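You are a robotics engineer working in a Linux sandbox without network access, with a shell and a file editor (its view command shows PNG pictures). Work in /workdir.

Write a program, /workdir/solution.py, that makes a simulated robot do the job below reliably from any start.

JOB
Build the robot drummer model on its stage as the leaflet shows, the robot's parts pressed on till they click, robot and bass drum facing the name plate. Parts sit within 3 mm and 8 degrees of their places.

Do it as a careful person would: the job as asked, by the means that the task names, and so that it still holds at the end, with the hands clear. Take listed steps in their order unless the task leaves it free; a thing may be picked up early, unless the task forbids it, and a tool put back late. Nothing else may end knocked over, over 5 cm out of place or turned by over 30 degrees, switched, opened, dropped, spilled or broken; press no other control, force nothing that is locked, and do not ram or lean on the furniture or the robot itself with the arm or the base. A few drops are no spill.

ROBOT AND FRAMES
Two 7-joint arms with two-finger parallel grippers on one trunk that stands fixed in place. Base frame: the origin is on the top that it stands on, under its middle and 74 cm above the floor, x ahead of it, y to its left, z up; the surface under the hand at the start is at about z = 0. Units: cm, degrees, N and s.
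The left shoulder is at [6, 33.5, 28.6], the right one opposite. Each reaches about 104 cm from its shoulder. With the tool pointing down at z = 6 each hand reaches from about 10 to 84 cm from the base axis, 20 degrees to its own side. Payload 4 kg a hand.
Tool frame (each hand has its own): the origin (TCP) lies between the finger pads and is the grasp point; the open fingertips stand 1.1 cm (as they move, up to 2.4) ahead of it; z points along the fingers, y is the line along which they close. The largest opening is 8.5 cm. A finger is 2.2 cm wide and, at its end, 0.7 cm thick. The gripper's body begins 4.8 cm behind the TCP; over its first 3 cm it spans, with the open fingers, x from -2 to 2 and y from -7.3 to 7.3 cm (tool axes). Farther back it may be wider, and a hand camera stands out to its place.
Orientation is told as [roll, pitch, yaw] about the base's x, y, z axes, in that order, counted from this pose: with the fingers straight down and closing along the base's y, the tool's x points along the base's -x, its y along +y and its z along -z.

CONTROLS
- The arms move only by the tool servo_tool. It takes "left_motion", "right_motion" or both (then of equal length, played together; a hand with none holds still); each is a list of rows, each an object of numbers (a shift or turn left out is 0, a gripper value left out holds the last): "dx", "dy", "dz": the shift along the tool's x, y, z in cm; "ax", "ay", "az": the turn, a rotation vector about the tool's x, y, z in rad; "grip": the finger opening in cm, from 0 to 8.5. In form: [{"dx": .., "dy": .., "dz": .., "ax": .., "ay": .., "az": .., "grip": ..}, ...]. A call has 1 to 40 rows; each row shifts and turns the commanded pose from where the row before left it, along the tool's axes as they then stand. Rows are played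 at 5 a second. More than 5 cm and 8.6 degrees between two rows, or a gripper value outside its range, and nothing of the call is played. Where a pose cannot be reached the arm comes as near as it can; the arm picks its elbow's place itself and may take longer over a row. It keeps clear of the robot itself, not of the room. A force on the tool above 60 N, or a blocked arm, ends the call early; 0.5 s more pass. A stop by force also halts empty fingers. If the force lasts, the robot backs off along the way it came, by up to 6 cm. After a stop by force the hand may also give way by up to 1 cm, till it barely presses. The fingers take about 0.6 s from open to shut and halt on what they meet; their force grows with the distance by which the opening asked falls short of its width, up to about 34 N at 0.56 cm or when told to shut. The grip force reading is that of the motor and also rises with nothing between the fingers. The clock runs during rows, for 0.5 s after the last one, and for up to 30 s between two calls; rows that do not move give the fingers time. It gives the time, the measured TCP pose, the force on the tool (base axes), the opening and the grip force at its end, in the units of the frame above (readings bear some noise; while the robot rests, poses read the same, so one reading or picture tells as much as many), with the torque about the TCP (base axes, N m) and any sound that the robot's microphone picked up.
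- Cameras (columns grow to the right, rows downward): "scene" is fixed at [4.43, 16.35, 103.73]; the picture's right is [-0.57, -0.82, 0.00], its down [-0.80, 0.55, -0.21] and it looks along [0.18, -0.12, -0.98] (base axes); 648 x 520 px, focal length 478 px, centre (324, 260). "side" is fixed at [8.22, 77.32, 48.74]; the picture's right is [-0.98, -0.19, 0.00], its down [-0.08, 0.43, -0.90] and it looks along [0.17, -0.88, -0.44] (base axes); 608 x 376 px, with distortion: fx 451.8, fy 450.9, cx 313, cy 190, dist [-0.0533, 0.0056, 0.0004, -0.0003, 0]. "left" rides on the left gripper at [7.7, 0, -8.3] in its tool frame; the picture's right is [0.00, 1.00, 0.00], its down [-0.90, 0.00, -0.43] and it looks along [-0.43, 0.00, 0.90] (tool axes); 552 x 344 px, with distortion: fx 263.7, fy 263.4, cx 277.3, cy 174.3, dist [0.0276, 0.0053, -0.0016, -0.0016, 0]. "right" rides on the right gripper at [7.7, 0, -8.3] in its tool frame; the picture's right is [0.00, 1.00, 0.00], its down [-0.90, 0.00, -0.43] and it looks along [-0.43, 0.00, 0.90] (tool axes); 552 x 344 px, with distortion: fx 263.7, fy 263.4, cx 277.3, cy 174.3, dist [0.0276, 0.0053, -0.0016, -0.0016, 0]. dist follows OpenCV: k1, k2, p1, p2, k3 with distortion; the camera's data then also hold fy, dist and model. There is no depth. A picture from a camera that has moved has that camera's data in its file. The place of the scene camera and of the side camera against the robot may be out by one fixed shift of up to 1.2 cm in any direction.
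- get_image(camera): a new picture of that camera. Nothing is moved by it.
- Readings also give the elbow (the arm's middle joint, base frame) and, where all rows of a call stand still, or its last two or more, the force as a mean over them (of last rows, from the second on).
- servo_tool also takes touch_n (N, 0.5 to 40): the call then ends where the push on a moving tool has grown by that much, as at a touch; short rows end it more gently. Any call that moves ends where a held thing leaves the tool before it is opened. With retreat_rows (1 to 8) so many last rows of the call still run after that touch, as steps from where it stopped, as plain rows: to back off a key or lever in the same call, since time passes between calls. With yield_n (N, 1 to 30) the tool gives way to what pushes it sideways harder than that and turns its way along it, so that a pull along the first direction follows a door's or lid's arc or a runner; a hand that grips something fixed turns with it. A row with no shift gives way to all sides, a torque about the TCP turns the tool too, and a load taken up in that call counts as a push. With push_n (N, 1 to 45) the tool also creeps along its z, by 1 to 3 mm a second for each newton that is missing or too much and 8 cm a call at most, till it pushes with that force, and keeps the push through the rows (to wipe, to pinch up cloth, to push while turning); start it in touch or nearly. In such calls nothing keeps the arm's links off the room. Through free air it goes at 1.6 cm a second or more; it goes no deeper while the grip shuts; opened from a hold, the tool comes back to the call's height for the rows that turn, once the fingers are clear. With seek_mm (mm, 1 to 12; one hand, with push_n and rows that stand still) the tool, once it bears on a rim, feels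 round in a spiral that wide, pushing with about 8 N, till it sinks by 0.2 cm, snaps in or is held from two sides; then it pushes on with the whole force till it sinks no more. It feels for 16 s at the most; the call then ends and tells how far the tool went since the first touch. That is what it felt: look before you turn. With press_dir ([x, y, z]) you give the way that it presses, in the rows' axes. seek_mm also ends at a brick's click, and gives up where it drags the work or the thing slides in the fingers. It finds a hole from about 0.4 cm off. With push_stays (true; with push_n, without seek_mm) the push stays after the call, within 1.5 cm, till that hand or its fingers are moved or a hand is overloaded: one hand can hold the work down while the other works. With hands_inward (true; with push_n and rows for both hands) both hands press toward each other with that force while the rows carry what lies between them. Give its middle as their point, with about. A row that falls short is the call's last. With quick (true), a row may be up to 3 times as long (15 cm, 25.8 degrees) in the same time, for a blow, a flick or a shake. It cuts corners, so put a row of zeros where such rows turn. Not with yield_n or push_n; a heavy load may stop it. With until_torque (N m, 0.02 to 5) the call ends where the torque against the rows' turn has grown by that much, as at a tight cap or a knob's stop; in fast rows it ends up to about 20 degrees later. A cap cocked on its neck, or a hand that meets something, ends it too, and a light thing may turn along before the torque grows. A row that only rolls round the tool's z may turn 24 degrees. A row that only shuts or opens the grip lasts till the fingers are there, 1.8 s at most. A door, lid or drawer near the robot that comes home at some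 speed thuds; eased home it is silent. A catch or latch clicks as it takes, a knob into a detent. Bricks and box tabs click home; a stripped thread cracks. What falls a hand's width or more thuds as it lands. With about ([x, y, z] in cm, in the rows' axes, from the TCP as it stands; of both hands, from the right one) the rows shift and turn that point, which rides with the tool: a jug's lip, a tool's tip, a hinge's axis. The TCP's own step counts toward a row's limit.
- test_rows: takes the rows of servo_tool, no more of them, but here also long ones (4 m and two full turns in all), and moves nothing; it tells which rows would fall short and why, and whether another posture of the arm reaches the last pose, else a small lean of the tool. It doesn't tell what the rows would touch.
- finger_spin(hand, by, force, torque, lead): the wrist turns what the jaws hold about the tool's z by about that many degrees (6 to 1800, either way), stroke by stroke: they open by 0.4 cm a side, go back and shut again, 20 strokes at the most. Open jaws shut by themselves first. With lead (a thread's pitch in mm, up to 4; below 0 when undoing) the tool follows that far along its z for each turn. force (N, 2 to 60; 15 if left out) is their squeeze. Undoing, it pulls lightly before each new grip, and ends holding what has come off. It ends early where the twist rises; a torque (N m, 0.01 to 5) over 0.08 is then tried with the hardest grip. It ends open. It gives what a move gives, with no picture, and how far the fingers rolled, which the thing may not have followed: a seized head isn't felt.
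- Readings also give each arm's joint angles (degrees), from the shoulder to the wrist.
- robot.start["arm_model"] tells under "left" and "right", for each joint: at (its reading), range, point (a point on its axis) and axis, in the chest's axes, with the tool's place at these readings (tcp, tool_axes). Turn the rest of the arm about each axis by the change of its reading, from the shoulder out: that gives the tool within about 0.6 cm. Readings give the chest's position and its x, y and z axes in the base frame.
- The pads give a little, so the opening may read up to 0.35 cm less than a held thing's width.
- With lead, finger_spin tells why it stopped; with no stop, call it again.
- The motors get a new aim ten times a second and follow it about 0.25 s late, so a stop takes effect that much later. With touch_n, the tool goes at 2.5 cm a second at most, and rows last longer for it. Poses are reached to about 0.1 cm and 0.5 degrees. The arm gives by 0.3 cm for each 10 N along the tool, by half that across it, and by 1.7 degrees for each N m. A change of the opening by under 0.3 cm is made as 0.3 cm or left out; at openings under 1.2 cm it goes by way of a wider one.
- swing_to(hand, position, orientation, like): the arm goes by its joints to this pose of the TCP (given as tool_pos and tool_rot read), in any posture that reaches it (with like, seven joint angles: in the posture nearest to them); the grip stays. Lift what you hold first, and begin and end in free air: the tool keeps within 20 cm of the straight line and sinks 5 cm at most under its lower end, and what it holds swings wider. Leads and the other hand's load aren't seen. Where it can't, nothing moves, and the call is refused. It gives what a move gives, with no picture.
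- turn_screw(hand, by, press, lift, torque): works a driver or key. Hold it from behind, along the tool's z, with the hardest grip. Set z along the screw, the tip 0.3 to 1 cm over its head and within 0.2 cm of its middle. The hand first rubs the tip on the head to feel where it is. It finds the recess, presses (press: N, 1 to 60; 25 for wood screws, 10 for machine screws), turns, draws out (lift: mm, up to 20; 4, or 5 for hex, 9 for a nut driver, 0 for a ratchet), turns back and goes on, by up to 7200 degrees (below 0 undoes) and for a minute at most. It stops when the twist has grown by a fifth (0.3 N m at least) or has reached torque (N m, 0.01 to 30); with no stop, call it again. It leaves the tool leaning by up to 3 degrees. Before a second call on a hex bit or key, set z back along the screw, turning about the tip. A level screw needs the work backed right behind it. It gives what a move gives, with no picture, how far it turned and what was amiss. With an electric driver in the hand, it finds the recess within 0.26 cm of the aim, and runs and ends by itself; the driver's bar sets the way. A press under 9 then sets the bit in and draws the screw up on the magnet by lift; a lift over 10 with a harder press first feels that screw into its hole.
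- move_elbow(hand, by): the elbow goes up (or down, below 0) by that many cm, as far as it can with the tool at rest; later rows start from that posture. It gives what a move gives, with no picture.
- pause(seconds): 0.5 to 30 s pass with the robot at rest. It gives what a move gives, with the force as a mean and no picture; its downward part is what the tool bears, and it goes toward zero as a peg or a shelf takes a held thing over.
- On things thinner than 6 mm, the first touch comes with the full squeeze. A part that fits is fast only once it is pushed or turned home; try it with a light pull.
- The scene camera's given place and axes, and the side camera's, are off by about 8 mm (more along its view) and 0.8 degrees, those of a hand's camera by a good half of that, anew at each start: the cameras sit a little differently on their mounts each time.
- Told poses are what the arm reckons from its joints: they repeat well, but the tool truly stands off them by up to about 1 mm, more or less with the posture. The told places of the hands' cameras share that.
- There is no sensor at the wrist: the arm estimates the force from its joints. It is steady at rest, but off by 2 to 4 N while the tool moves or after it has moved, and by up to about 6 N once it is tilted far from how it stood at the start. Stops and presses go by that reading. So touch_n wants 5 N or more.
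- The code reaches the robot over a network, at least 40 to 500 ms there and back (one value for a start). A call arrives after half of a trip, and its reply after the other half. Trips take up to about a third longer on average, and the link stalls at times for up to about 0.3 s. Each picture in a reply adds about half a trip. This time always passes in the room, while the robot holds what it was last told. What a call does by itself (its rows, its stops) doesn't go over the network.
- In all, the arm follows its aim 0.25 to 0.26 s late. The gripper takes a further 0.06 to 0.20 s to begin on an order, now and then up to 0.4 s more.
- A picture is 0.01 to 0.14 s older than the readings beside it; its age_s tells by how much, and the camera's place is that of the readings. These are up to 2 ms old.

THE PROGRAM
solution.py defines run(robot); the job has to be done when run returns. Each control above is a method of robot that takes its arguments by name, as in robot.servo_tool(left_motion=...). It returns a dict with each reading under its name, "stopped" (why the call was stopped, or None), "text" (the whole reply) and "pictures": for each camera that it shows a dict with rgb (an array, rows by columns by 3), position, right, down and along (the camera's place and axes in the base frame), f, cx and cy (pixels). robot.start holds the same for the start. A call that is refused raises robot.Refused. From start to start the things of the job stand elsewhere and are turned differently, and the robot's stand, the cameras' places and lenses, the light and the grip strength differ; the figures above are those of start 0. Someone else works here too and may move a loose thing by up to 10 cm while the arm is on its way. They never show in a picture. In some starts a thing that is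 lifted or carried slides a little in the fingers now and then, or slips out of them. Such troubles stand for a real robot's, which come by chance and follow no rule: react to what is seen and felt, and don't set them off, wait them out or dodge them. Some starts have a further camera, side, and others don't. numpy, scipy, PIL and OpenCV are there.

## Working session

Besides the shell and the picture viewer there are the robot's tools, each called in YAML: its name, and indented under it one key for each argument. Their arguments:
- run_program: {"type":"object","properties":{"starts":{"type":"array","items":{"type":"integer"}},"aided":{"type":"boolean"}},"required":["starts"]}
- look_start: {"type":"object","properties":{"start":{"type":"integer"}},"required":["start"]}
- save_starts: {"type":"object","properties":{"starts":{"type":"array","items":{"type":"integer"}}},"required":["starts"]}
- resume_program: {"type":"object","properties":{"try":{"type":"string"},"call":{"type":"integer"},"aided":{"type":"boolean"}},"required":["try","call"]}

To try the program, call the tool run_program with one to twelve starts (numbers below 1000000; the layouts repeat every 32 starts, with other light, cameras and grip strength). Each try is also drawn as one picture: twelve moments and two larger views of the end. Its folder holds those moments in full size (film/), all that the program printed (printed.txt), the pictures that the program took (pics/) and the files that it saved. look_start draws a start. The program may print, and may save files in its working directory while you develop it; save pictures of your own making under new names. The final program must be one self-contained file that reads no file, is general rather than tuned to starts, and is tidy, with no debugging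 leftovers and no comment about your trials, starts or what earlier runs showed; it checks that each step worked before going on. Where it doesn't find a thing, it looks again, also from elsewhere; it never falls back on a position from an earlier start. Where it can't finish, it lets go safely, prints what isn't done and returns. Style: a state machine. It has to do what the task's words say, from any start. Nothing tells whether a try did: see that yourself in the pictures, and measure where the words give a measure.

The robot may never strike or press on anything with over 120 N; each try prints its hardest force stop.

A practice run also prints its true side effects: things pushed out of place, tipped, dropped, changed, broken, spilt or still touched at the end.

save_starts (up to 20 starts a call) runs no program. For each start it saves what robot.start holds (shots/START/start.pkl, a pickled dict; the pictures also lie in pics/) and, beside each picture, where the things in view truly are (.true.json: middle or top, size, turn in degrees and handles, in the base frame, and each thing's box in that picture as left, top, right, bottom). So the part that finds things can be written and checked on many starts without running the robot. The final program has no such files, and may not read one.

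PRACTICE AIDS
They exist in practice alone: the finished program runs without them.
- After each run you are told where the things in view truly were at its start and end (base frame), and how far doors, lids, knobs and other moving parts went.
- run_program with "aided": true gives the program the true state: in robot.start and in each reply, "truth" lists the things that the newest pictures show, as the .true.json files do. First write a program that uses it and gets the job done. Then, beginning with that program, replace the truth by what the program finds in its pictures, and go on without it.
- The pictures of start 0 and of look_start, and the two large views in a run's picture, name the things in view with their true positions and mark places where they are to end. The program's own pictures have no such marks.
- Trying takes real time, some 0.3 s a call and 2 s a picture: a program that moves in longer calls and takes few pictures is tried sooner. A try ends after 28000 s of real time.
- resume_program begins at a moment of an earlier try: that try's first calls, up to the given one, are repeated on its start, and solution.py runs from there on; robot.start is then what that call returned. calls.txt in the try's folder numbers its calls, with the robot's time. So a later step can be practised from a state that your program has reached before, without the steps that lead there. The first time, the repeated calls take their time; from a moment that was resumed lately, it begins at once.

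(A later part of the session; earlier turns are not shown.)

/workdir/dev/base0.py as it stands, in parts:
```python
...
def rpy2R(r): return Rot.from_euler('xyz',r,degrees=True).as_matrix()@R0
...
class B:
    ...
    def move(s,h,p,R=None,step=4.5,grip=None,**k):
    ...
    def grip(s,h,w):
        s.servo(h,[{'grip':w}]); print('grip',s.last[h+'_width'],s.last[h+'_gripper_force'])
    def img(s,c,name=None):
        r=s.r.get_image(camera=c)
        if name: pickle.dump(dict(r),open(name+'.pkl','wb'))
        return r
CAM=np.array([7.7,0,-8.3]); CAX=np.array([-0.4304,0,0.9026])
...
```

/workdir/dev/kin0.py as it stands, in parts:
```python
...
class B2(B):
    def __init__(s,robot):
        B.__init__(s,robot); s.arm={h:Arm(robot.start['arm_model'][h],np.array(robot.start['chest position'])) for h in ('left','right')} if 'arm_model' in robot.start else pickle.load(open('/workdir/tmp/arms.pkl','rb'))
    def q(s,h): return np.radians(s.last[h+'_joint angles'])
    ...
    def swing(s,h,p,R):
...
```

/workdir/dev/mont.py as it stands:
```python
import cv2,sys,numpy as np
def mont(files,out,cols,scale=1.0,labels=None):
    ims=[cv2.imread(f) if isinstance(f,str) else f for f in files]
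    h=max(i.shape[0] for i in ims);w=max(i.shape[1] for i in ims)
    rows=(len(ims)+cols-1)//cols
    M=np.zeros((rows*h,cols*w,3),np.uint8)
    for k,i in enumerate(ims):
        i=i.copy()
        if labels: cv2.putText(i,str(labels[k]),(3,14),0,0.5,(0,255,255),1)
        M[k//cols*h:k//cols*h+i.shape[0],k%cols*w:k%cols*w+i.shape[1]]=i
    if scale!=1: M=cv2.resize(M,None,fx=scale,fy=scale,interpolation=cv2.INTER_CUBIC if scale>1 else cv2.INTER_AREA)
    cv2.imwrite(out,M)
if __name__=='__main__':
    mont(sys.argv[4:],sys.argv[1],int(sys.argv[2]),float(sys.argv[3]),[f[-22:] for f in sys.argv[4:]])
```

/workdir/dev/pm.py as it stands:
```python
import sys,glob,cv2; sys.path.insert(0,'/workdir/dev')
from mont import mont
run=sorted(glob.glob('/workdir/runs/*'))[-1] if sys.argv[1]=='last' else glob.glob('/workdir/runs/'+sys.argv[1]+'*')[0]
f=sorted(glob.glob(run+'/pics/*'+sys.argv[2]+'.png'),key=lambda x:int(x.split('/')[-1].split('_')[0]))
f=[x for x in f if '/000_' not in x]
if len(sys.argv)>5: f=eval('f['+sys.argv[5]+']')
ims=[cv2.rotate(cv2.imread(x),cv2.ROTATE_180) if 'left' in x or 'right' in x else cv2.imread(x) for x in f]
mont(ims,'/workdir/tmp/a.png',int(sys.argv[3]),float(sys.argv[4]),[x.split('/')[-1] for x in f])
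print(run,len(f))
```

View /workdir/tmp/a.png

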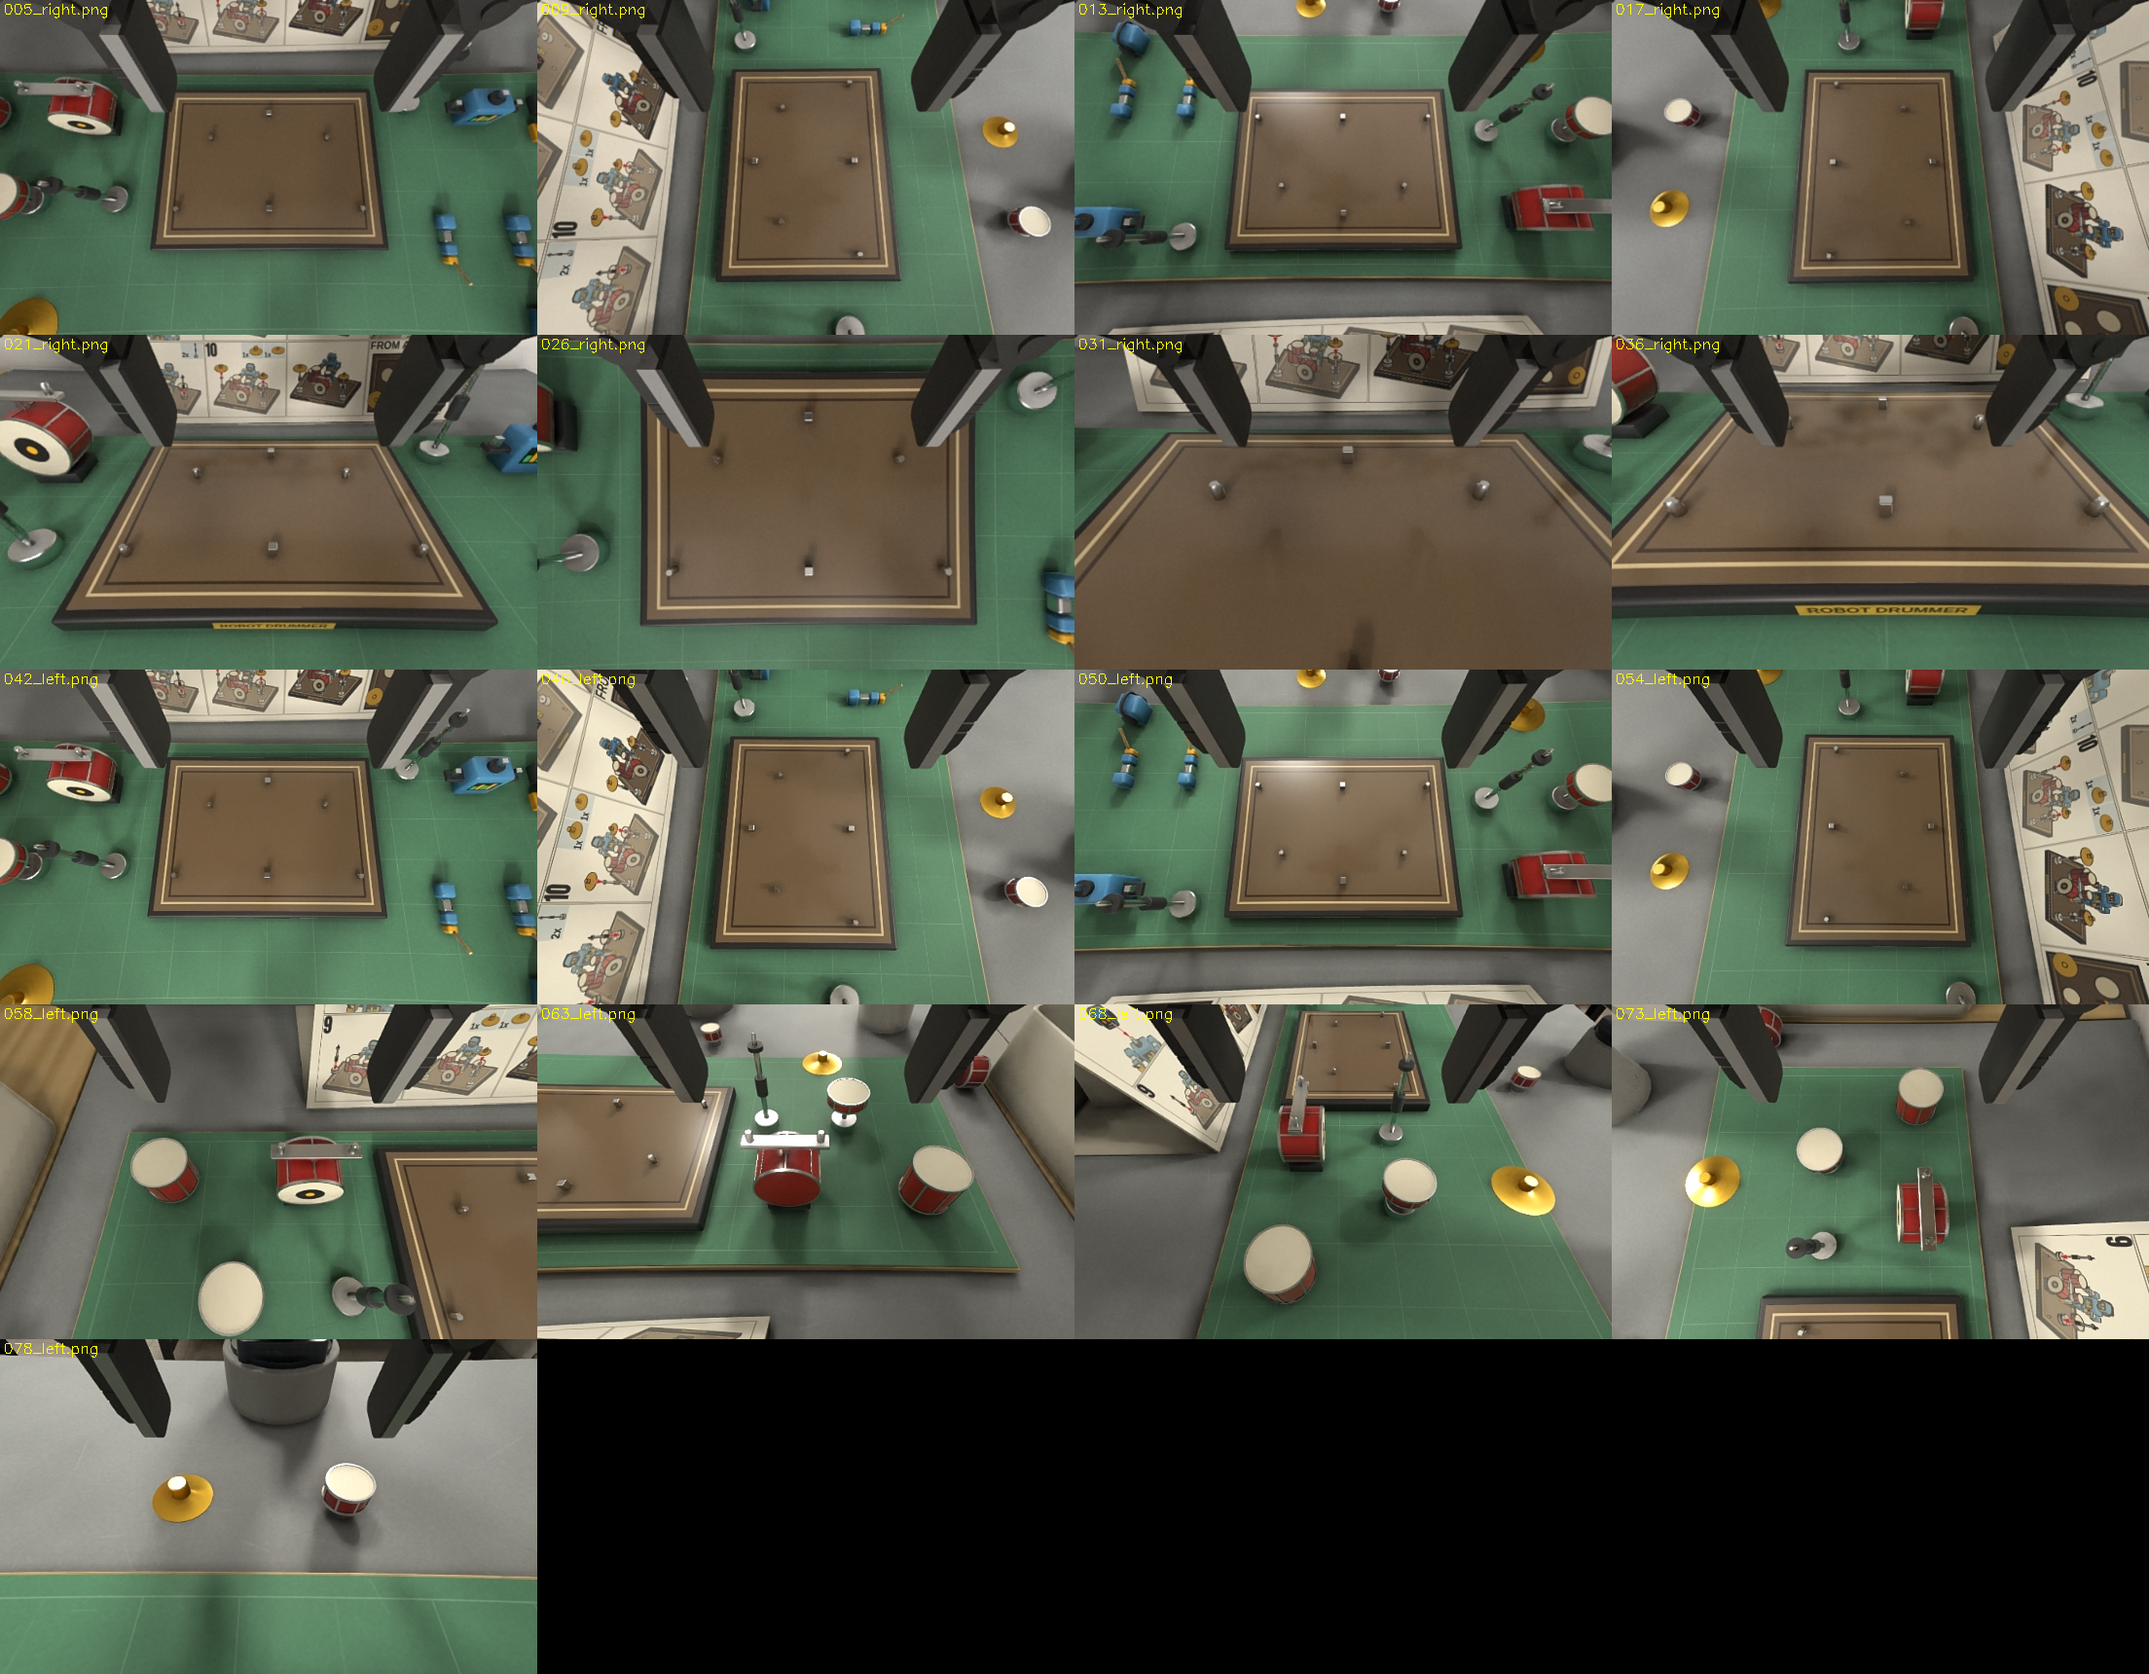

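```bash
cd /workdir; cat > dev/cal0.py <<'E'
import numpy as np, cv2, json, glob, pickle
from scipy.spatial.transform import Rotation as Rot
from scipy.optimize import least_squares
from scipy.ndimage import map_coordinates
np.set_printoptions(precision=3,suppress=True,linewidth=160)
def load(f):
    c=json.load(open(f.replace('.png','.json'))); c['rgb']=cv2.imread(f)[...,::-1].copy(); c['file']=f
    T=np.eye(4); T[:3,:3]=Rot.from_matrix(np.array([c['right'],c['down'],c['along']]).T).as_matrix(); T[:3,3]=c['position']; c['T']=T
    return c
def se3(v):
    T=np.eye(4);T[:3,:3]=Rot.from_rotvec(v[3:]).as_matrix();T[:3,3]=v[:3];return T
def pj(c,Tc,P,fs=1):
    P=(P-Tc[:3,3])@Tc[:3,:3]; x=P[...,0]/P[...,2]; y=P[...,1]/P[...,2]
    k1,k2,p1,p2,k3=c.get('dist',[0]*5); r2=x*x+y*y; g=1+k1*r2+k2*r2*r2
    x,y=x*g+2*p1*x*y+p2*(r2+2*x*x),y*g+p1*(r2+2*y*y)+2*p2*x*y
    return np.stack([fs*c['f']*x+c['cx'],fs*c.get('fy',c['f'])*y+c['cy']],-1)
def rect(a,b,n=40):
    t=np.linspace(-.93,.93,n);o=np.ones(n)
    P=np.vstack([np.c_[a*t,b*o],np.c_[a*t,-b*o],np.c_[a*o,b*t],np.c_[-a*o,b*t]])
    D=np.repeat([[1,0,0],[1,0,0],[0,1,0],[0,1,0]],n,0)
    return np.c_[P,np.zeros(4*n)],D
def ridge(c,uv,n,L):
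    g=c['rgb'].astype(float)@[.6,.6,-.4]
    s=np.arange(-L-3,L+3.01,.25)
    S=uv[:,None]+s[None,:,None]*n[:,None]
    v=map_coordinates(g,[S[...,1],S[...,0]],order=3,mode='nearest')
    from scipy.ndimage import gaussian_filter1d
    r=-gaussian_filter1d(v,5,axis=1,order=2)[:,12:-12]*25; s=s[12:-12]
    k=np.clip(r.argmax(1),1,len(s)-2);i=np.arange(len(k))
    d=.5*(r[i,k-1]-r[i,k+1])/(r[i,k-1]-2*r[i,k]+r[i,k+1]-1e-9)
    H,W=g.shape
    ok=(r[i,k]>6)&(abs(d)<1)&(uv[:,0]>5)&(uv[:,0]<W-5)&(uv[:,1]>5)&(uv[:,1]<H-5)
    return uv+(s[k]+d*.25)[:,None]*n,ok
def calib(V,stage0,free_f=False):
    x=np.zeros(17);x[6:9]=stage0;x[12:14]=[10.9,8.0]
    def model(x,c):
        Tc=c['T']@se3(x[:6]);S=se3(np.r_[x[6:9],0,0,-np.pi/2+x[11]]);P,D=rect(x[12],x[13])
        P=P@S[:3,:3].T+S[:3,3];D=D@S[:3,:3].T
        uv=pj(c,Tc,P,1+x[14])+x[15:17];t=pj(c,Tc,P+.01*D,1+x[14])+x[15:17]-uv;t/=np.linalg.norm(t,axis=1)[:,None]
        return uv,t[:,::-1]*[1,-1]
    for L in (10,8,5,3,3):
        M=[]
        for c in V:
            uv,n=model(x,c);m,ok=ridge(c,uv,n,L);M.append((m,n,ok))
        def res(x):
            return np.concatenate([((model(x,c)[0]-m)*n).sum(1)[ok] for c,(m,n,ok) in zip(V,M)]+[x[9:11],x[14:17]*(1e-3 if free_f else 1e3)*np.array([100,1e6,1e6])])
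        x=least_squares(res,x,loss='cauchy',f_scale=L/8).x
    for c,(m,n,ok) in zip(V,M):
        r=((model(x,c)[0]-m)*n).sum(1);print(c['file'][-14:],ok.sum(),'med',np.array([np.median(r[i*40:i*40+40][ok[i*40:i*40+40]]) if ok[i*40:i*40+40].any() else 9 for i in range(4)]))
    print('cam',x[:3],np.degrees(x[3:6]),'stage',x[6:9],np.degrees(x[11]),'line',x[12:14],'f',x[14:])
    return x
if __name__=='__main__':
    out={}
    for h,n in (('right',8),('left',4)):
        V=[load(f) for f in sorted(glob.glob(f'runs/006_start14/pics/*_{h}.png'))[1:n+1]]
        calib(V,[37.3,-2.5,2.5],True)
        out[h]=calib(V,[37.3,-2.5,2.5])
    pickle.dump(out,open('tmp/cal14.pkl','wb'))
E
python3 dev/cal0.py
```

```text
/005_right.png 160 med [-0.128 -0.077  0.025 -0.011]
/009_right.png 160 med [ 0.061 -0.008  0.049 -0.015]
/013_right.png 160 med [-0.021  0.219  0.01   0.087]
/017_right.png 160 med [ 0.037 -0.105 -0.039 -0.083]
/021_right.png 160 med [ 0.163  0.029 -0.168  0.199]
/026_right.png 144 med [-0.152  0.251  0.082 -0.661]
/031_right.png 74 med [ 0.039  9.    -0.472  0.203]
/036_right.png 131 med [ 0.179 -0.165  0.29   0.066]
cam [ 0.453 -0.011  0.797] [ 0.42  -0.318  0.139] stage [37.27  -2.555  2.471] -0.11570968194999293 line [10.94   7.959] f [ 0.009 -0.     0.   ]
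/005_right.png 160 med [-0.094  0.018  0.074 -0.03 ]
/009_right.png 160 med [ 0.077  0.078  0.045 -0.033]
/013_right.png 160 med [-0.037  0.236  0.044  0.037]
/017_right.png 160 med [ 0.028 -0.042 -0.002 -0.069]
/021_right.png 160 med [ 0.274  0.005 -0.274  0.175]
/026_right.png 144 med [-0.229  0.126  0.048 -0.565]
/031_right.png 73 med [ 0.272  9.    -0.818  0.116]
/036_right.png 131 med [-0.074 -0.876  0.136  0.036]
cam [0.459 0.027 0.803] [ 0.492 -0.329  0.218] stage [37.274 -2.554  2.507] -0.18789334220930173 line [11.016  8.013] f [ 0. -0. -0.]
s/042_left.png 160 med [ 0.039 -0.015 -0.045  0.034]
s/046_left.png 160 med [-0.097  0.047  0.142  0.028]
s/050_left.png 160 med [ 0.013 -0.127 -0.103 -0.035]
s/054_left.png 160 med [ 0.024  0.081  0.067 -0.002]
cam [ 2.151  5.356 -4.718] [-0.013 -7.264 25.901] stage [37.291 -2.386 21.944] -27.067517343527076 line [6.052 4.401] f [ 0.006 -0.     0.   ]
s/042_left.png 160 med [ 0.051 -0.024 -0.035  0.03 ]
s/046_left.png 160 med [-0.093  0.048  0.133  0.033]
s/050_left.png 160 med [ 0.013 -0.14  -0.092 -0.039]
s/054_left.png 160 med [0.015 0.092 0.058 0.005]
cam [ 2.128  5.534 -4.733] [ 0.035 -7.45  26.622] stage [37.293 -2.386 22.507] -27.81256648066133 line [5.89  4.283] f [ 0. -0. -0.]
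```

```bash
cd /workdir; cat >> dev/kin0.py <<'E'
def unit(v): v=np.array(v,float); return v/np.linalg.norm(v)
def frame(z,xhint):
    z=unit(z);x=unit(np.array(xhint,float)-z*np.dot(z,xhint));return np.c_[x,np.cross(z,x),z]
def lookat(target,dist,d,xhint,off=0):
    R=frame(d,xhint)@Rot.from_euler('y',25.5-off,degrees=True).as_matrix()
    return np.array(target)-dist*unit(d)-R@CAM,R
E
cat dev/base0.py dev/kin0.py > solution.py; cat >> solution.py <<'E'
def run(robot):
    b=B2(robot)
    t0=time.time()
    def show(h,g,yaw,bottom,w=6,centre=0):
        o='left' if h=='right' else 'right'; sy=1 if h=='right' else -1
        R=rpy2R([0,0,yaw]); g=np.array(g,float)
        b.swing(h,[g[0],g[1],22],R); b.move(h,g,R,grip=w); b.grip(h,0); b.move(h,[g[0],g[1],24],R)
        b.img(h)
        P=np.array([38,0,27.])
        Rh=frame([0,sy,0],[-1,0,0])
        b.swing(h,P,Rh)
        c=P+[0,sy*centre,0]
        # side view from above
        p,Ro=lookat(c,11.5,[0,0,-1],[0,-sy,0],8)
        b.move(o,p+[0,0,6],Ro); b.move(o,p,Ro); b.img(o)
        b.move(o,p+[0,0,6],Ro)
        b.move(h,P,frame([0,sy,0],[0,0,-1]));b.move(o,p,Ro); b.img(o)
        b.move(o,p+[0,sy*6,6],Ro)
        b.move(h,P,frame([0,sy*0.5,0.866],[0,sy,0]) if False else frame([0,sy*.94,.34],[0,0,-1]))
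        p2,R2=lookat(P+np.array([0,sy*.94,.34])*bottom,10.5,[0,-sy*.77,-.64],[0,0,1],8)
        b.move(o,p2+[0,sy*6,4],R2); b.move(o,p2,R2); b.img(o)
        b.move(o,p2+[0,sy*8,8],R2);b.move(o,p+[0,sy*16,6],Ro)
        b.swing(h,[g[0],g[1],24],R); b.move(h,g+[0,0,.1],R); b.grip(h,w); b.move(h,[g[0],g[1],22],R)
        print('wall',time.time()-t0)
    p,Ro=lookat([38,16,33],11.5,[0,0,-1],[0,-1,0],8); b.swing('left',p,Ro)
    show('right',[45.3,-35.5,6.6],0,5.7,5.5,3)
    show('right',[43.8,-27,6.0],-90,5,5,2.8)
    show('right',[30.6,-21.5,3.8],0,3,4,2.2)
    show('right',[45.3,-19.5,9.5],0,8.6,4,3)
    p,Ro=lookat([38,-16,33],11.5,[0,0,-1],[0,1,0],8); b.swing('right',p,Ro)
    show('left',[43.3,30,7.2],0,6.3,7,3.5)
    show('left',[33.3,23.5,7],0,6.1,7,3.5)
E
```

```text
(no output)
```

run_program:
  starts: [14]

```text
start 14: the program ran to its end; ended at 301 s after 146 calls; force stops 2, the hardest at 60 N; side effects: none; picture: runs/007_start14/film.png
truly, at the start (base frame, cm): model stage middle [37.3, -2.5, 2.2], turned -90.0 degrees; model bass drum middle [42.8, 17.5, 5.3], turned -90.0 degrees; small model tom middle [13.8, 4.0, 1.4], turned -123.0 degrees; large model tom middle [24.5, 40.6, 2.0], turned 179.0 degrees; model floor tom middle [43.3, 30.0, 3.5], turned -90.0 degrees; model snare drum middle [33.3, 23.5, 3.4], turned -90.0 degrees; model cymbal stand middle [33.3, 14.5, 6.3], turned -90.0 degrees; large model cymbal middle [20.6, 21.5, 1.7], turned 56.0 degrees; model cymbal stand middle [45.3, -19.5, 6.3], turned -90.0 degrees; small model cymbal middle [13.1, -7.0, 0.8], turned 16.0 degrees; seated robot legs middle [43.4, -35.5, 3.7], turned -90.0 degrees; robot torso middle [43.8, -27.0, 3.6], turned -90.0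 degrees; robot arm middle [28.2, -21.5, 2.4], turned -90.0 degrees; robot arm middle [28.2, -29.0, 2.4], turned -90.0 degrees; robot head middle [21.0, -29.3, 2.2], turned -10.0 degrees; drummer leaflet middle [63.3, -4.4, 13.3], turned -89.0 degrees
truly, at the end (base frame, cm): model stage middle [37.3, -2.5, 2.2], turned -90.0 degrees; model bass drum middle [42.8, 17.5, 5.3], turned -90.0 degrees; small model tom middle [13.0, 3.4, 1.4], turned -126.0 degrees; large model tom middle [24.5, 40.6, 2.0], turned 179.0 degrees; model floor tom middle [15.9, 5.9, 2.3], turned 36.0 degrees; model snare drum middle [37.8, 1.0, 5.0], turned -141.0 degrees; model cymbal stand middle [30.0, 20.7, 2.0], turned -161.0 degrees; large model cymbal middle [20.6, 21.5, 1.7], turned 56.0 degrees; model cymbal stand middle [47.9, -25.7, 2.0], turned -169.0 degrees; small model cymbal middle [13.1, -7.0, 0.8], turned 16.0 degrees; seated robot legs middle [41.1, -33.7, 3.2], turned 112.0 degrees; robot torso middle [37.1, -29.0, 2.3], turned -33.0 degrees; robot arm middle [28.1, -21.5, 2.4], turned -90.0 degrees; robot arm middle [28.2, -29.0, 2.4], turned -90.0 degrees; robot head middle [21.0, -29.3, 2.2], turned -10.0 degrees; green project board middle [34.3, -2.5, 0.5], turned -90.0 degrees
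-23.8, 76.4, 94.8]
right t 273.0 [38.   -8.35 28.27] err [-0.01 -0.03 -0.04] aerr 0.34 F [0.6, -0.2, 0.2] w 4.01 J [18.7, 9.4, -8.0, 103.7, -16.3, 60.2, 70.9]
STOP stopped in row 2 (right hand): the force on the tool passed its limit at 60 N (the readings are from after the stop); the commanded pose is now the measured one
right t 275.1 [38.   -8.35 34.27] err [-0.24 -0.2  -0.64] aerr 0.26 F [0.0, 0.8, 1.3] w 4.01 J [18.3, 6.6, -7.9, 96.9, -15.7, 69.4, 68.7]
left t 282.8 [38.  0. 27.] err [-0.02  0.    0.06] aerr 0.10 F [-1.9, 0.8, 0.5] w 4.39 J [-42.6, 90.5, -84.1, 129.2, 131.2, -5.2, 143.3]
right t 284.1 [38.   -8.35 28.27] err [0.29 0.11 0.01] aerr 0.22 F [-0.2, 1.5, 1.2] w 4.01 J [18.2, 9.6, -8.4, 103.5, -16.5, 59.9, 71.1]
STOP stopped in row 2 (right hand): the force on the tool passed its limit at 60 N (the readings are from after the stop); the commanded pose is now the measured one
right t 286.1 [ 38.   -14.35  34.27] err [-0.12  0.7  -0.71] aerr 0.70 F [0.2, 1.7, 1.3] w 4.01 J [12.3, 3.6, -5.3, 100.3, -17.3, 70.8, 77.5]
left t 287.7 [38.  0. 27.] err [ 0.01  0.04 -0.11] aerr 0.33 F [-1.1, -0.1, 0.0] w 4.39 J [-42.6, 113.5, -80.9, 125.1, 139.6, -14.9, 153.1]
right t 290.0 [ 38.   -15.04  29.52] err [ 0.   -0.    0.01] aerr 0.14 F [-2.0, 3.3, 1.6] w 4.01 J [-15.3, 22.8, 4.3, 123.7, -63.1, 83.0, 148.8]
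right t 291.3 [38.   -9.04 25.52] err [-0.05 -0.01 -0.05] aerr 0.29 F [-1.0, 2.3, 1.0] w 4.01 J [-8.4, 27.4, 0.1, 128.3, -72.8, 73.0, 154.8]
right t 293.4 [ 38.   -17.04  33.52] err [ 0.03 -0.01 -0.06] aerr 0.22 F [-0.8, 3.9, 1.2] w 4.01 J [-18.1, 18.2, 4.7, 119.6, -59.8, 88.3, 142.2]
STOP stopped in row 7 (right hand): the arm was blocked; the commanded pose is now the measured one
right t 295.7 [ 38.   -24.35  34.27] err [-0.17  1.04 -0.3 ] aerr 8.43 F [0.4, 1.8, -0.1] w 4.01 J [-5.2, 2.8, 1.9, 103.4, -26.2, 79.0, 103.1]
refused it found no way there; nothing moved
STOP stopped in row 3 (left hand): the arm was blocked (upper arm on something outside); the commanded pose is now the measured one
left t 297.5 [33.3 23.5  7.1] err [  4.51 -22.2   18.75] aerr 125.02 F [-0.9, -0.2, -1.6] w 4.39 J [-46.5, 113.9, -82.4, 130.5, 136.5, -5.1, 152.4]
grip 7.04 0.1
STOP stopped in row 2 (left hand): the arm was blocked (upper arm on something outside); the commanded pose is now the measured one
left t 300.9 [33.3 23.5 22. ] err [  4.43 -21.6    5.04] aerr 121.93 F [-0.8, 0.3, -0.3] w 7.04 J [-47.1, 113.1, -87.0, 133.6, 134.0, 1.8, 150.3]
wall 354.61018681526184
```

```bash
cd /workdir; python3 dev/pm.py last '' 4 1; grep -E "grip|STOP|refus|no ik" runs/007*/printed.txt
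```

```text
/workdir/runs/007_start14 24
grip 3.6 40.1
refused it found no way there; nothing moved
STOP stopped in row 2 (left hand): the arm was blocked; the commanded pose is now the measured one
STOP stopped in row 2 (left hand): the arm was blocked (forearm on something outside); the commanded pose is now the measured one
STOP stopped in row 2 (left hand): the arm was blocked (hand on something outside); the commanded pose is now the measured one
STOP stopped in row 7 (left hand): the arm was blocked (hand on something outside); the commanded pose is now the measured one
refused it found no way there; nothing moved
grip 5.58 0.0
grip 0.0 30.1
STOP stopped in row 2 (left hand): the arm was blocked; the commanded pose is now the measured one
STOP stopped in row 2 (left hand): the arm was blocked (forearm on something outside); the commanded pose is now the measured one
STOP stopped in row 2 (left hand): the arm was blocked; the commanded pose is now the measured one
STOP stopped in row 7 (left hand): the arm was blocked; the commanded pose is now the measured one
grip 5.07 0.2
grip 1.53 39.9
refused it found no way there; nothing moved
STOP stopped in row 3 (left hand): the arm was blocked; the commanded pose is now the measured one
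STOP stopped in row 2 (left hand): the arm was blocked (forearm on something outside); the commanded pose is now the measured one
STOP stopped in row 2 (left hand): the arm was blocked; the commanded pose is now the measured one
STOP stopped in row 7 (left hand): the arm was blocked; the commanded pose is now the measured one
grip 4.01 0.1
grip 0.0 31.6
STOP stopped in row 3 (left hand): the arm was blocked (hand on something outside); the commanded pose is now the measured one
STOP stopped in row 2 (left hand): the arm was blocked (forearm on something outside); the commanded pose is now the measured one
STOP stopped in row 7 (left hand): the arm was blocked; the commanded pose is now the measured one
grip 4.01 0.1
grip 4.59 40.1
refused it found no way there; nothing moved
STOP stopped in row 3 (right hand): the arm was blocked; the commanded pose is now the measured one
STOP stopped in row 2 (right hand): the arm was blocked (forearm on something outside); the commanded pose is now the measured one
STOP stopped in row 2 (right hand): the arm was blocked (hand on something outside); the commanded pose is now the measured one
STOP stopped in row 7 (right hand): the arm was blocked; the commanded pose is now the measured one
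refused it found no way there; nothing moved
STOP stopped in row 3 (left hand): the arm was blocked (upper arm on something outside); the commanded pose is now the measured one
grip 7.04 0.1
STOP stopped in row 1 (left hand): the arm was blocked (upper arm on something outside); the commanded pose is now the measured one
grip 4.39 40.2
refused it found no way there; nothing moved
STOP stopped in row 3 (right hand): the arm was blocked; the commanded pose is now the measured one
STOP stopped in row 2 (right hand): the force on the tool passed its limit at 60 N (the readings are from after the stop); the commanded pose is now the measured one
STOP stopped in row 2 (right hand): the force on the tool passed its limit at 60 N (the readings are from after the stop); the commanded pose is now the measured one
STOP stopped in row 7 (right hand): the arm was blocked; the commanded pose is now the measured one
refused it found no way there; nothing moved
STOP stopped in row 3 (left hand): the arm was blocked (upper arm on something outside); the commanded pose is now the measured one
grip 7.04 0.1
STOP stopped in row 2 (left hand): the arm was blocked (upper arm on something outside); the commanded pose is now the measured one
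```

View /workdir/tmp/a.png

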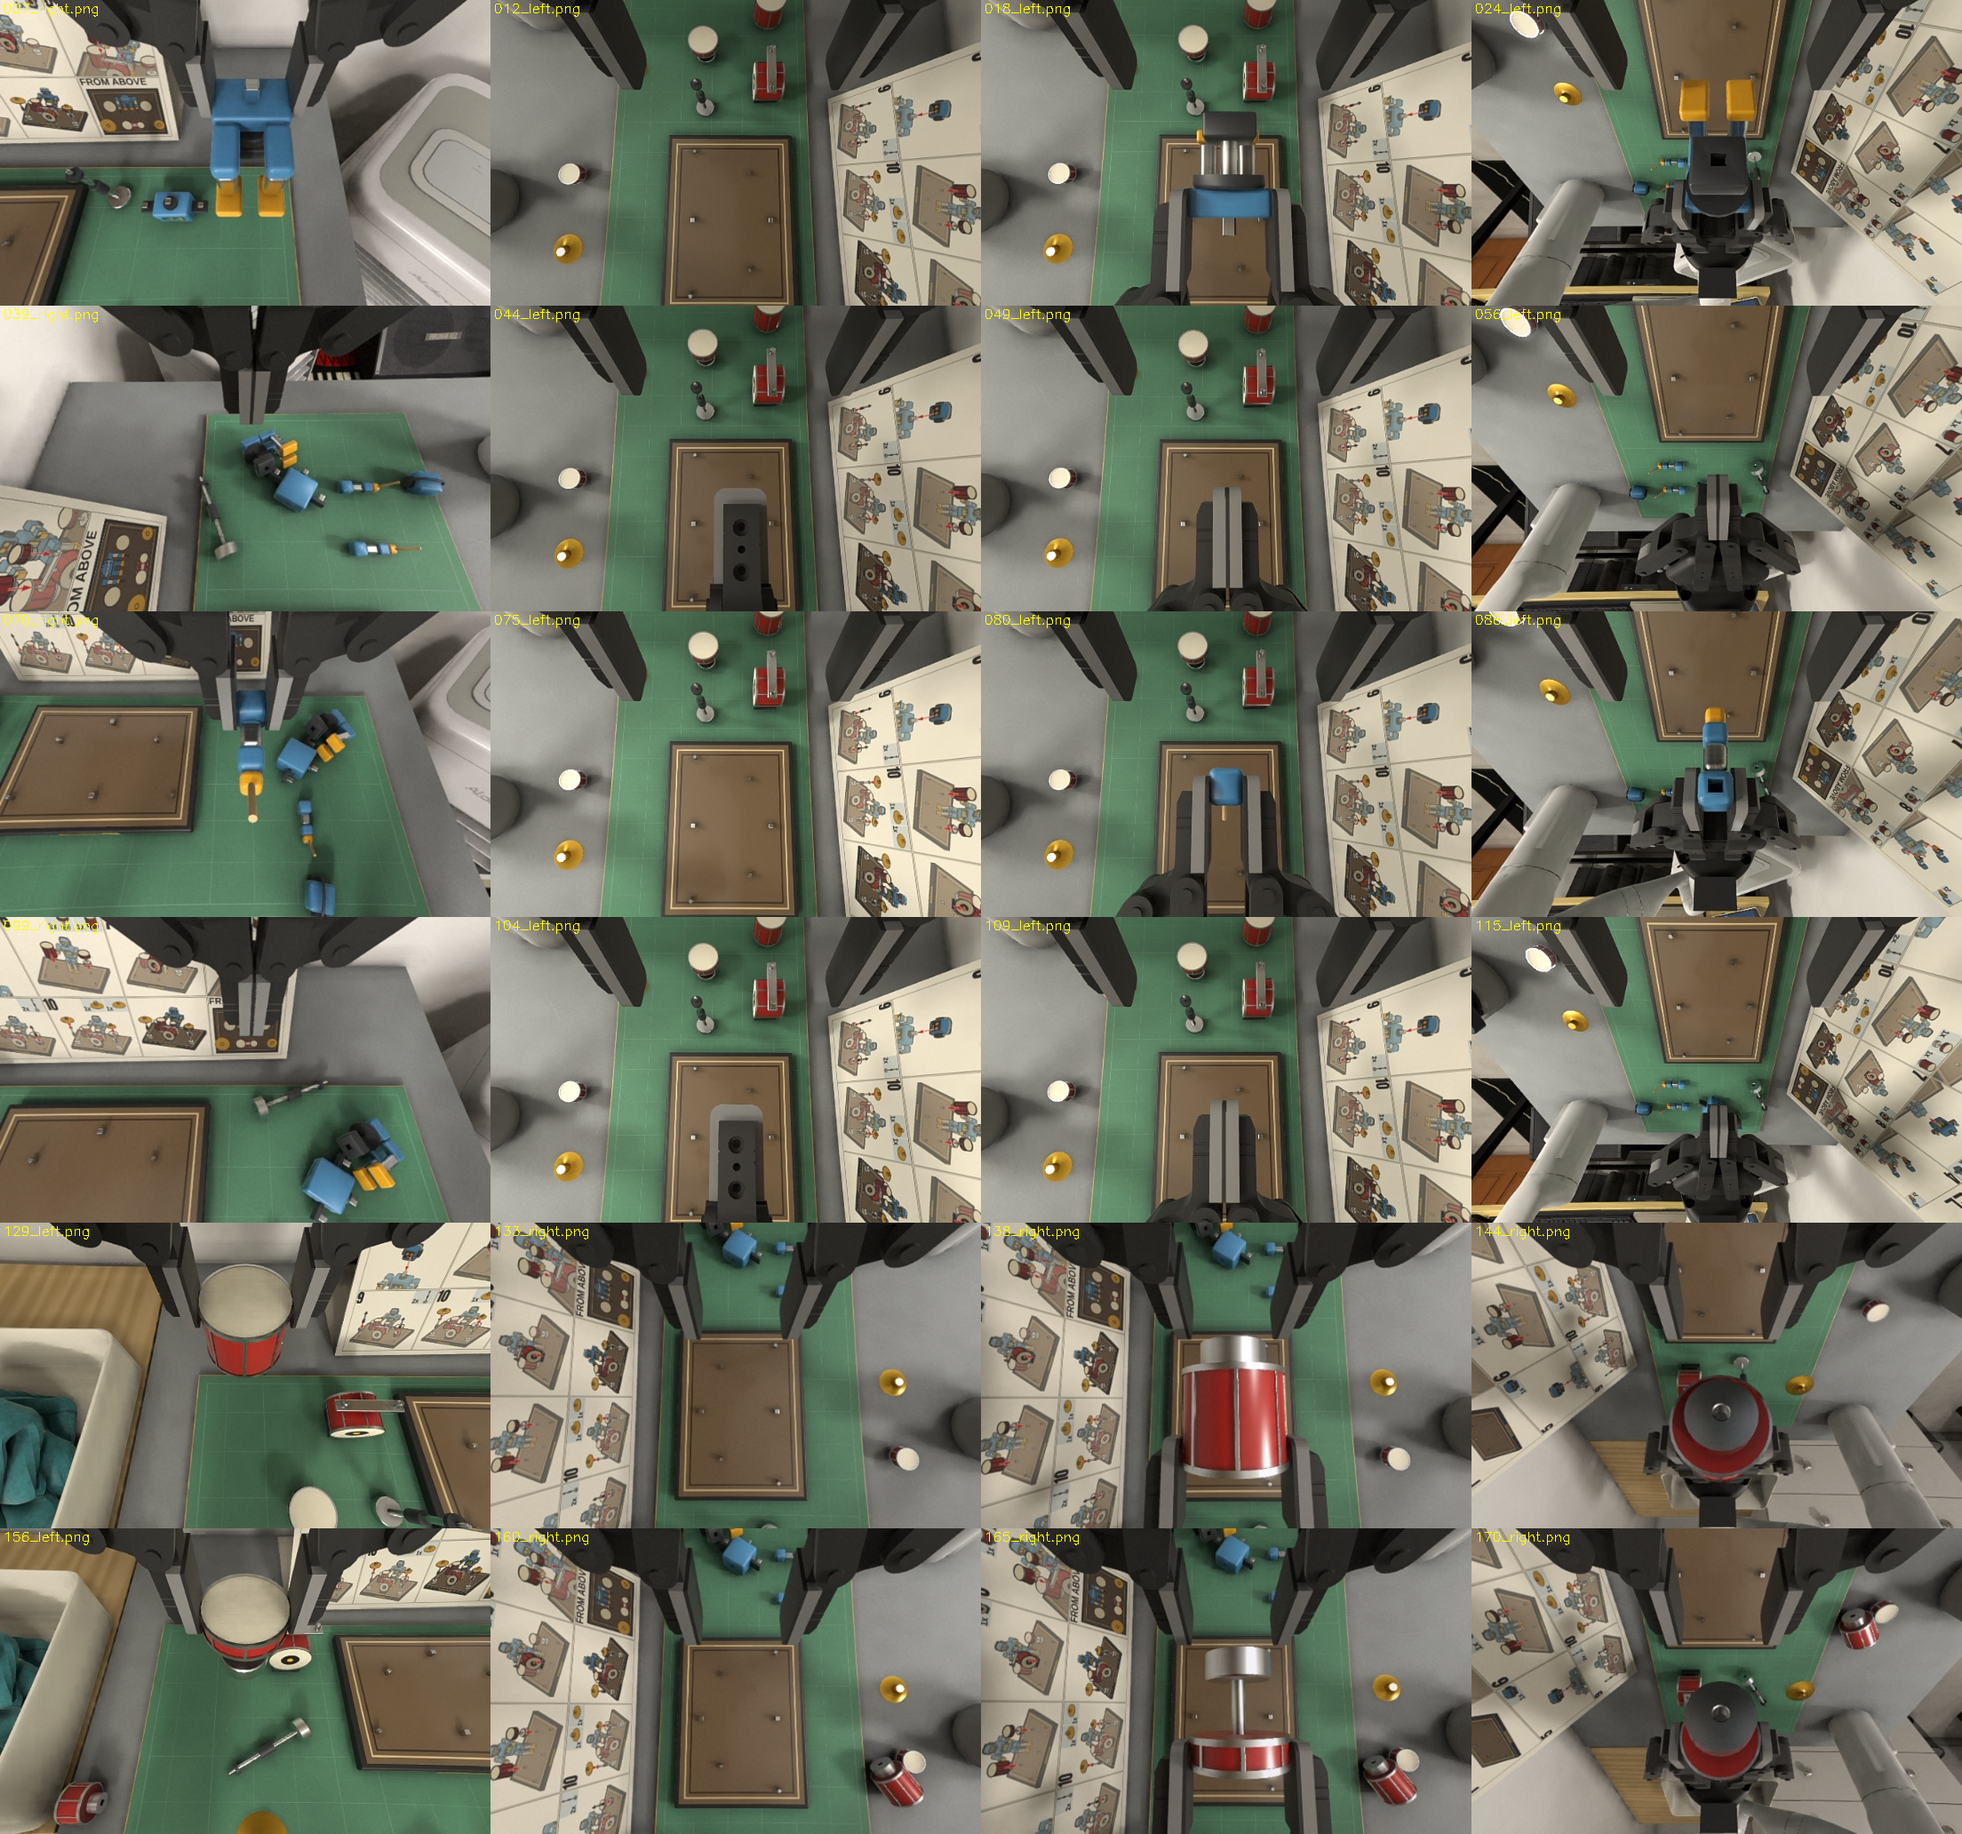

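```bash
cd /workdir; sed -n 1,24p runs/007*/printed.txt | cut -c1-190; ls runs/007*/film; python3 dev/mont.py tmp/a.png 4 0.75 $(ls runs/007*/film/*.png | head -8)
```

```text
swing left dt 3.5 dq 65 [38.  20.8 34.3] err [ 1.39  1.03 -2.4 ] aerr 14.83 qerr [-6.  4. -9. -1.  6. -2. 10.] stopped (left hand): the arm was blocked; the commanded pose is now the measure
swing right dt 2.5 dq 31 [ 45.3 -35.5  22. ] err [-0.08  0.   -0.01] aerr 0.30 qerr [-0. -0. -0.  0. -0. -0.  0.] None
right t 7.7 [ 45.3 -35.5   6.6] err [ 0.01 -0.01 -0.02] aerr 0.32 F [0.2, -0.6, 0.1] w 5.51 J [-28.9, 38.6, -36.3, 113.9, 35.6, 39.3, 150.0]
grip 3.6 40.1
right t 10.9 [ 45.3 -35.5  24. ] err [-0.03 -0.02 -0.04] aerr 0.20 F [0.8, -0.7, -1.6] w 3.6 J [-40.3, 23.2, -50.4, 99.9, 19.3, 66.3, 164.2]
refused it found no way there; nothing moved
STOP stopped in row 2 (left hand): the arm was blocked; the commanded pose is now the measured one
left t 13.3 [38.    7.85 34.27] err [ 1.09 11.76 -2.26] aerr 12.55 F [0.2, 0.2, 0.0] w 8.53 J [1.1, 6.0, -10.0, 99.6, -13.1, 73.8, 94.6]
left t 14.9 [38.    7.85 28.27] err [-0.02  0.   -0.02] aerr 0.22 F [0.5, 0.6, 0.7] w 8.53 J [12.8, 10.2, -15.8, 103.2, -14.5, 59.6, 68.3]
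STOP stopped in row 2 (left hand): the arm was blocked (forearm on something outside); the commanded pose is now the measured one
left t 17.1 [38.    7.85 34.27] err [-0.06  0.07 -0.68] aerr 0.10 F [-0.5, -1.1, 1.4] w 8.53 J [12.4, 7.5, -15.7, 96.1, -14.3, 68.8, 66.4]
right t 21.4 [38.  0. 27.] err [0.04 0.04 0.  ] aerr 0.28 F [-2.4, 2.2, 0.9] w 3.6 J [-40.9, 80.0, -73.7, 129.0, 101.7, -19.3, 170.9]
left t 22.7 [38.    7.85 28.27] err [-0.02  0.04 -0.02] aerr 0.10 F [0.9, 1.5, 2.3] w 8.53 J [12.5, 10.0, -16.0, 103.5, -14.7, 59.3, 68.7]
STOP stopped in row 2 (left hand): the arm was blocked (hand on something outside); the commanded pose is now the measured one
left t 24.9 [38.   13.85 34.27] err [-1.05 -0.27 -0.67] aerr 1.23 F [-0.6, 0.2, 1.5] w 8.53 J [5.8, 3.9, -12.9, 99.8, -16.6, 72.4, 76.7]
right t 26.4 [38.  0. 27.] err [-0.01 -0.01  0.  ] aerr 0.33 F [-3.6, 2.2, 0.0] w 3.6 J [-40.5, 103.6, -72.1, 125.0, 115.7, -26.3, 175.2]
left t 28.7 [38.   14.66 29.38] err [ 0.04 -0.01 -0.01] aerr 0.30 F [-0.6, -0.8, 1.0] w 8.53 J [-20.8, 22.9, -3.4, 123.9, -62.8, 79.4, 147.5]
left t 30.0 [38.    8.66 25.38] err [-0.07 -0.    0.04] aerr 0.56 F [-1.0, 1.6, 1.2] w 8.53 J [-13.6, 28.2, -7.6, 127.8, -72.1, 69.6, 153.4]
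left t 32.2 [38.   16.66 33.38] err [-0.05  0.03  0.01] aerr 0.30 F [-0.9, 0.2, -0.2] w 8.53 J [-23.8, 18.4, -3.0, 120.0, -59.6, 85.7, 141.4]
STOP stopped in row 7 (left hand): the arm was blocked (hand on something outside); the commanded pose is now the measured one
left t 34.6 [38.   23.85 34.27] err [-0.45 -0.26 -0.79] aerr 6.08 F [0.0, 0.6, -0.2] w 8.53 J [-10.6, 3.1, -5.6, 102.9, -23.2, 78.4, 99.2]
refused it found no way there; nothing moved
right t 39.6 [ 45.3 -35.5   6.7] err [1.01 0.39 2.96] aerr 3.68 F [5.8, 0.5, 56.6] w 3.71 J [-50.6, 67.5, -87.7, 111.1, 68.5, 76.6, 121.6]
grip 5.58 0.0
00_0s.png
01_17s.png
02_35s.png
03_53s.png
04_75s.png
05_100s.png
06_112s.png
07_151s.png
08_184s.png
09_221s.png
10_264s.png
11_301s.png
```

View /workdir/tmp/a.png

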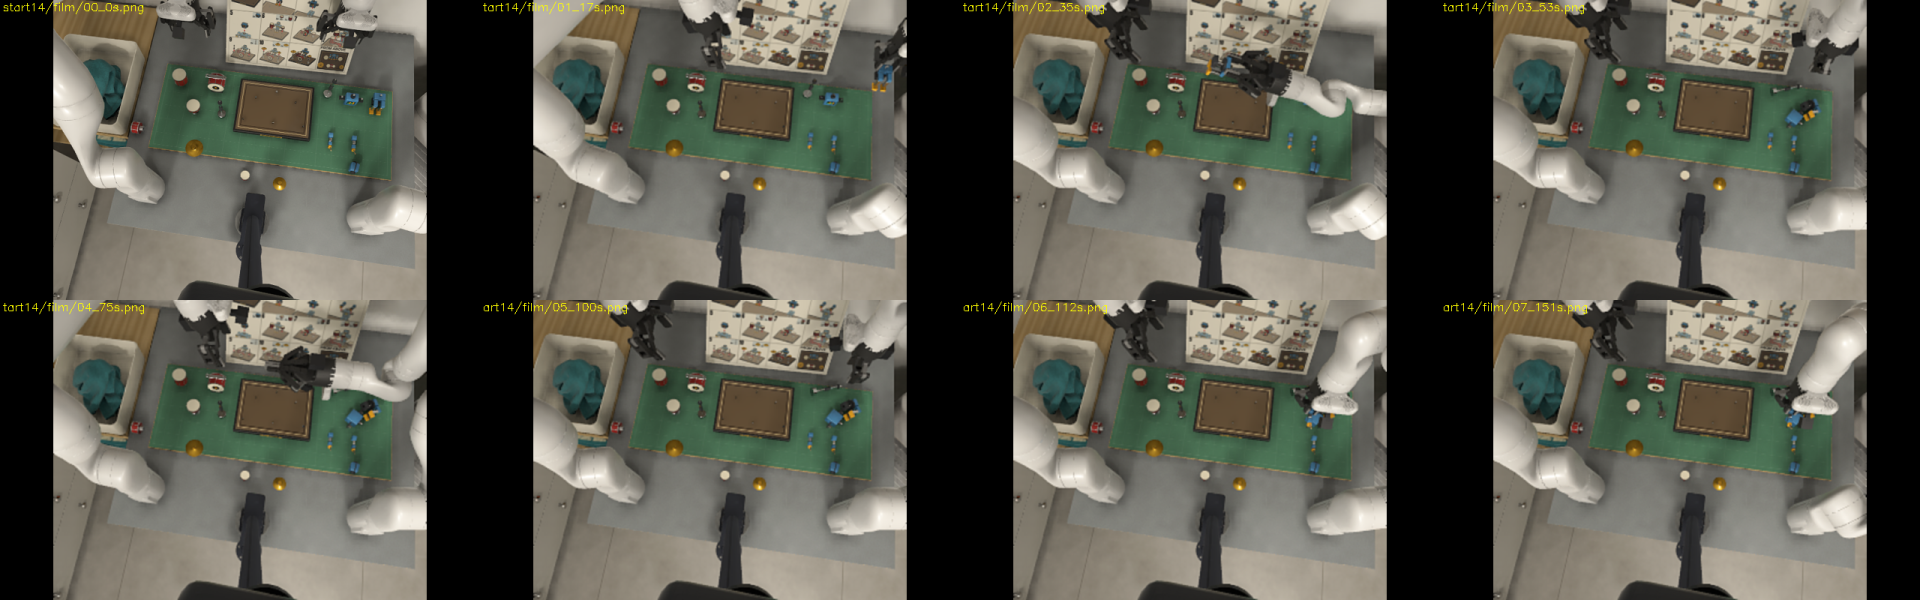

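```bash
cd /workdir; python3 dev/mont.py tmp/a.png 3 1 shots/15/pics/000_scene.png shots/17/pics/000_scene.png shots/16/pics/000_scene.png shots/20/pics/000_scene.png shots/11/pics/000_scene.png shots/19/pics/000_scene.png
cat dev/base0.py dev/kin0.py > solution.py; cat >> solution.py <<'E'
def run(robot):
    b=B2(robot)
    b.move('left',[40,24,25],[0,0,0]);b.move('right',[40,-24,25],[0,0,0])
    for h,sy in (('left',1),('right',-1)):
        for p,r in (([55,sy*25,32],[0,-45,0]),([60,sy*25,40],[0,-85,0]),([60,sy*25,48],[0,-110,0]),([55,sy*5,45],[0,-100,-sy*40]),([55,sy*25,32],[0,-45,0]),([40,sy*24,25],[0,0,0])):
            b.move(h,p,r)
            if r[1]<-50: b.img(h)
    b.move('left',[40,24,25],[0,0,-90]);b.move('left',[40,10,25],[0,-40,-90]);b.img('left')
    b.move('right',[35,-12,22],[0,0,0]);b.img('left');b.grip('right',0);b.img('left')
    b.move('right',[35,-12,22],[0,0,-90]);b.img('left')
    b.move('right',[45,-30,22],[0,0,-90]);b.move('left',[40,5,22],[0,0,-170]);b.move('left',[30,5,25],[0,-40,-170]);b.img('left')
E
```

```text
(no output)
```

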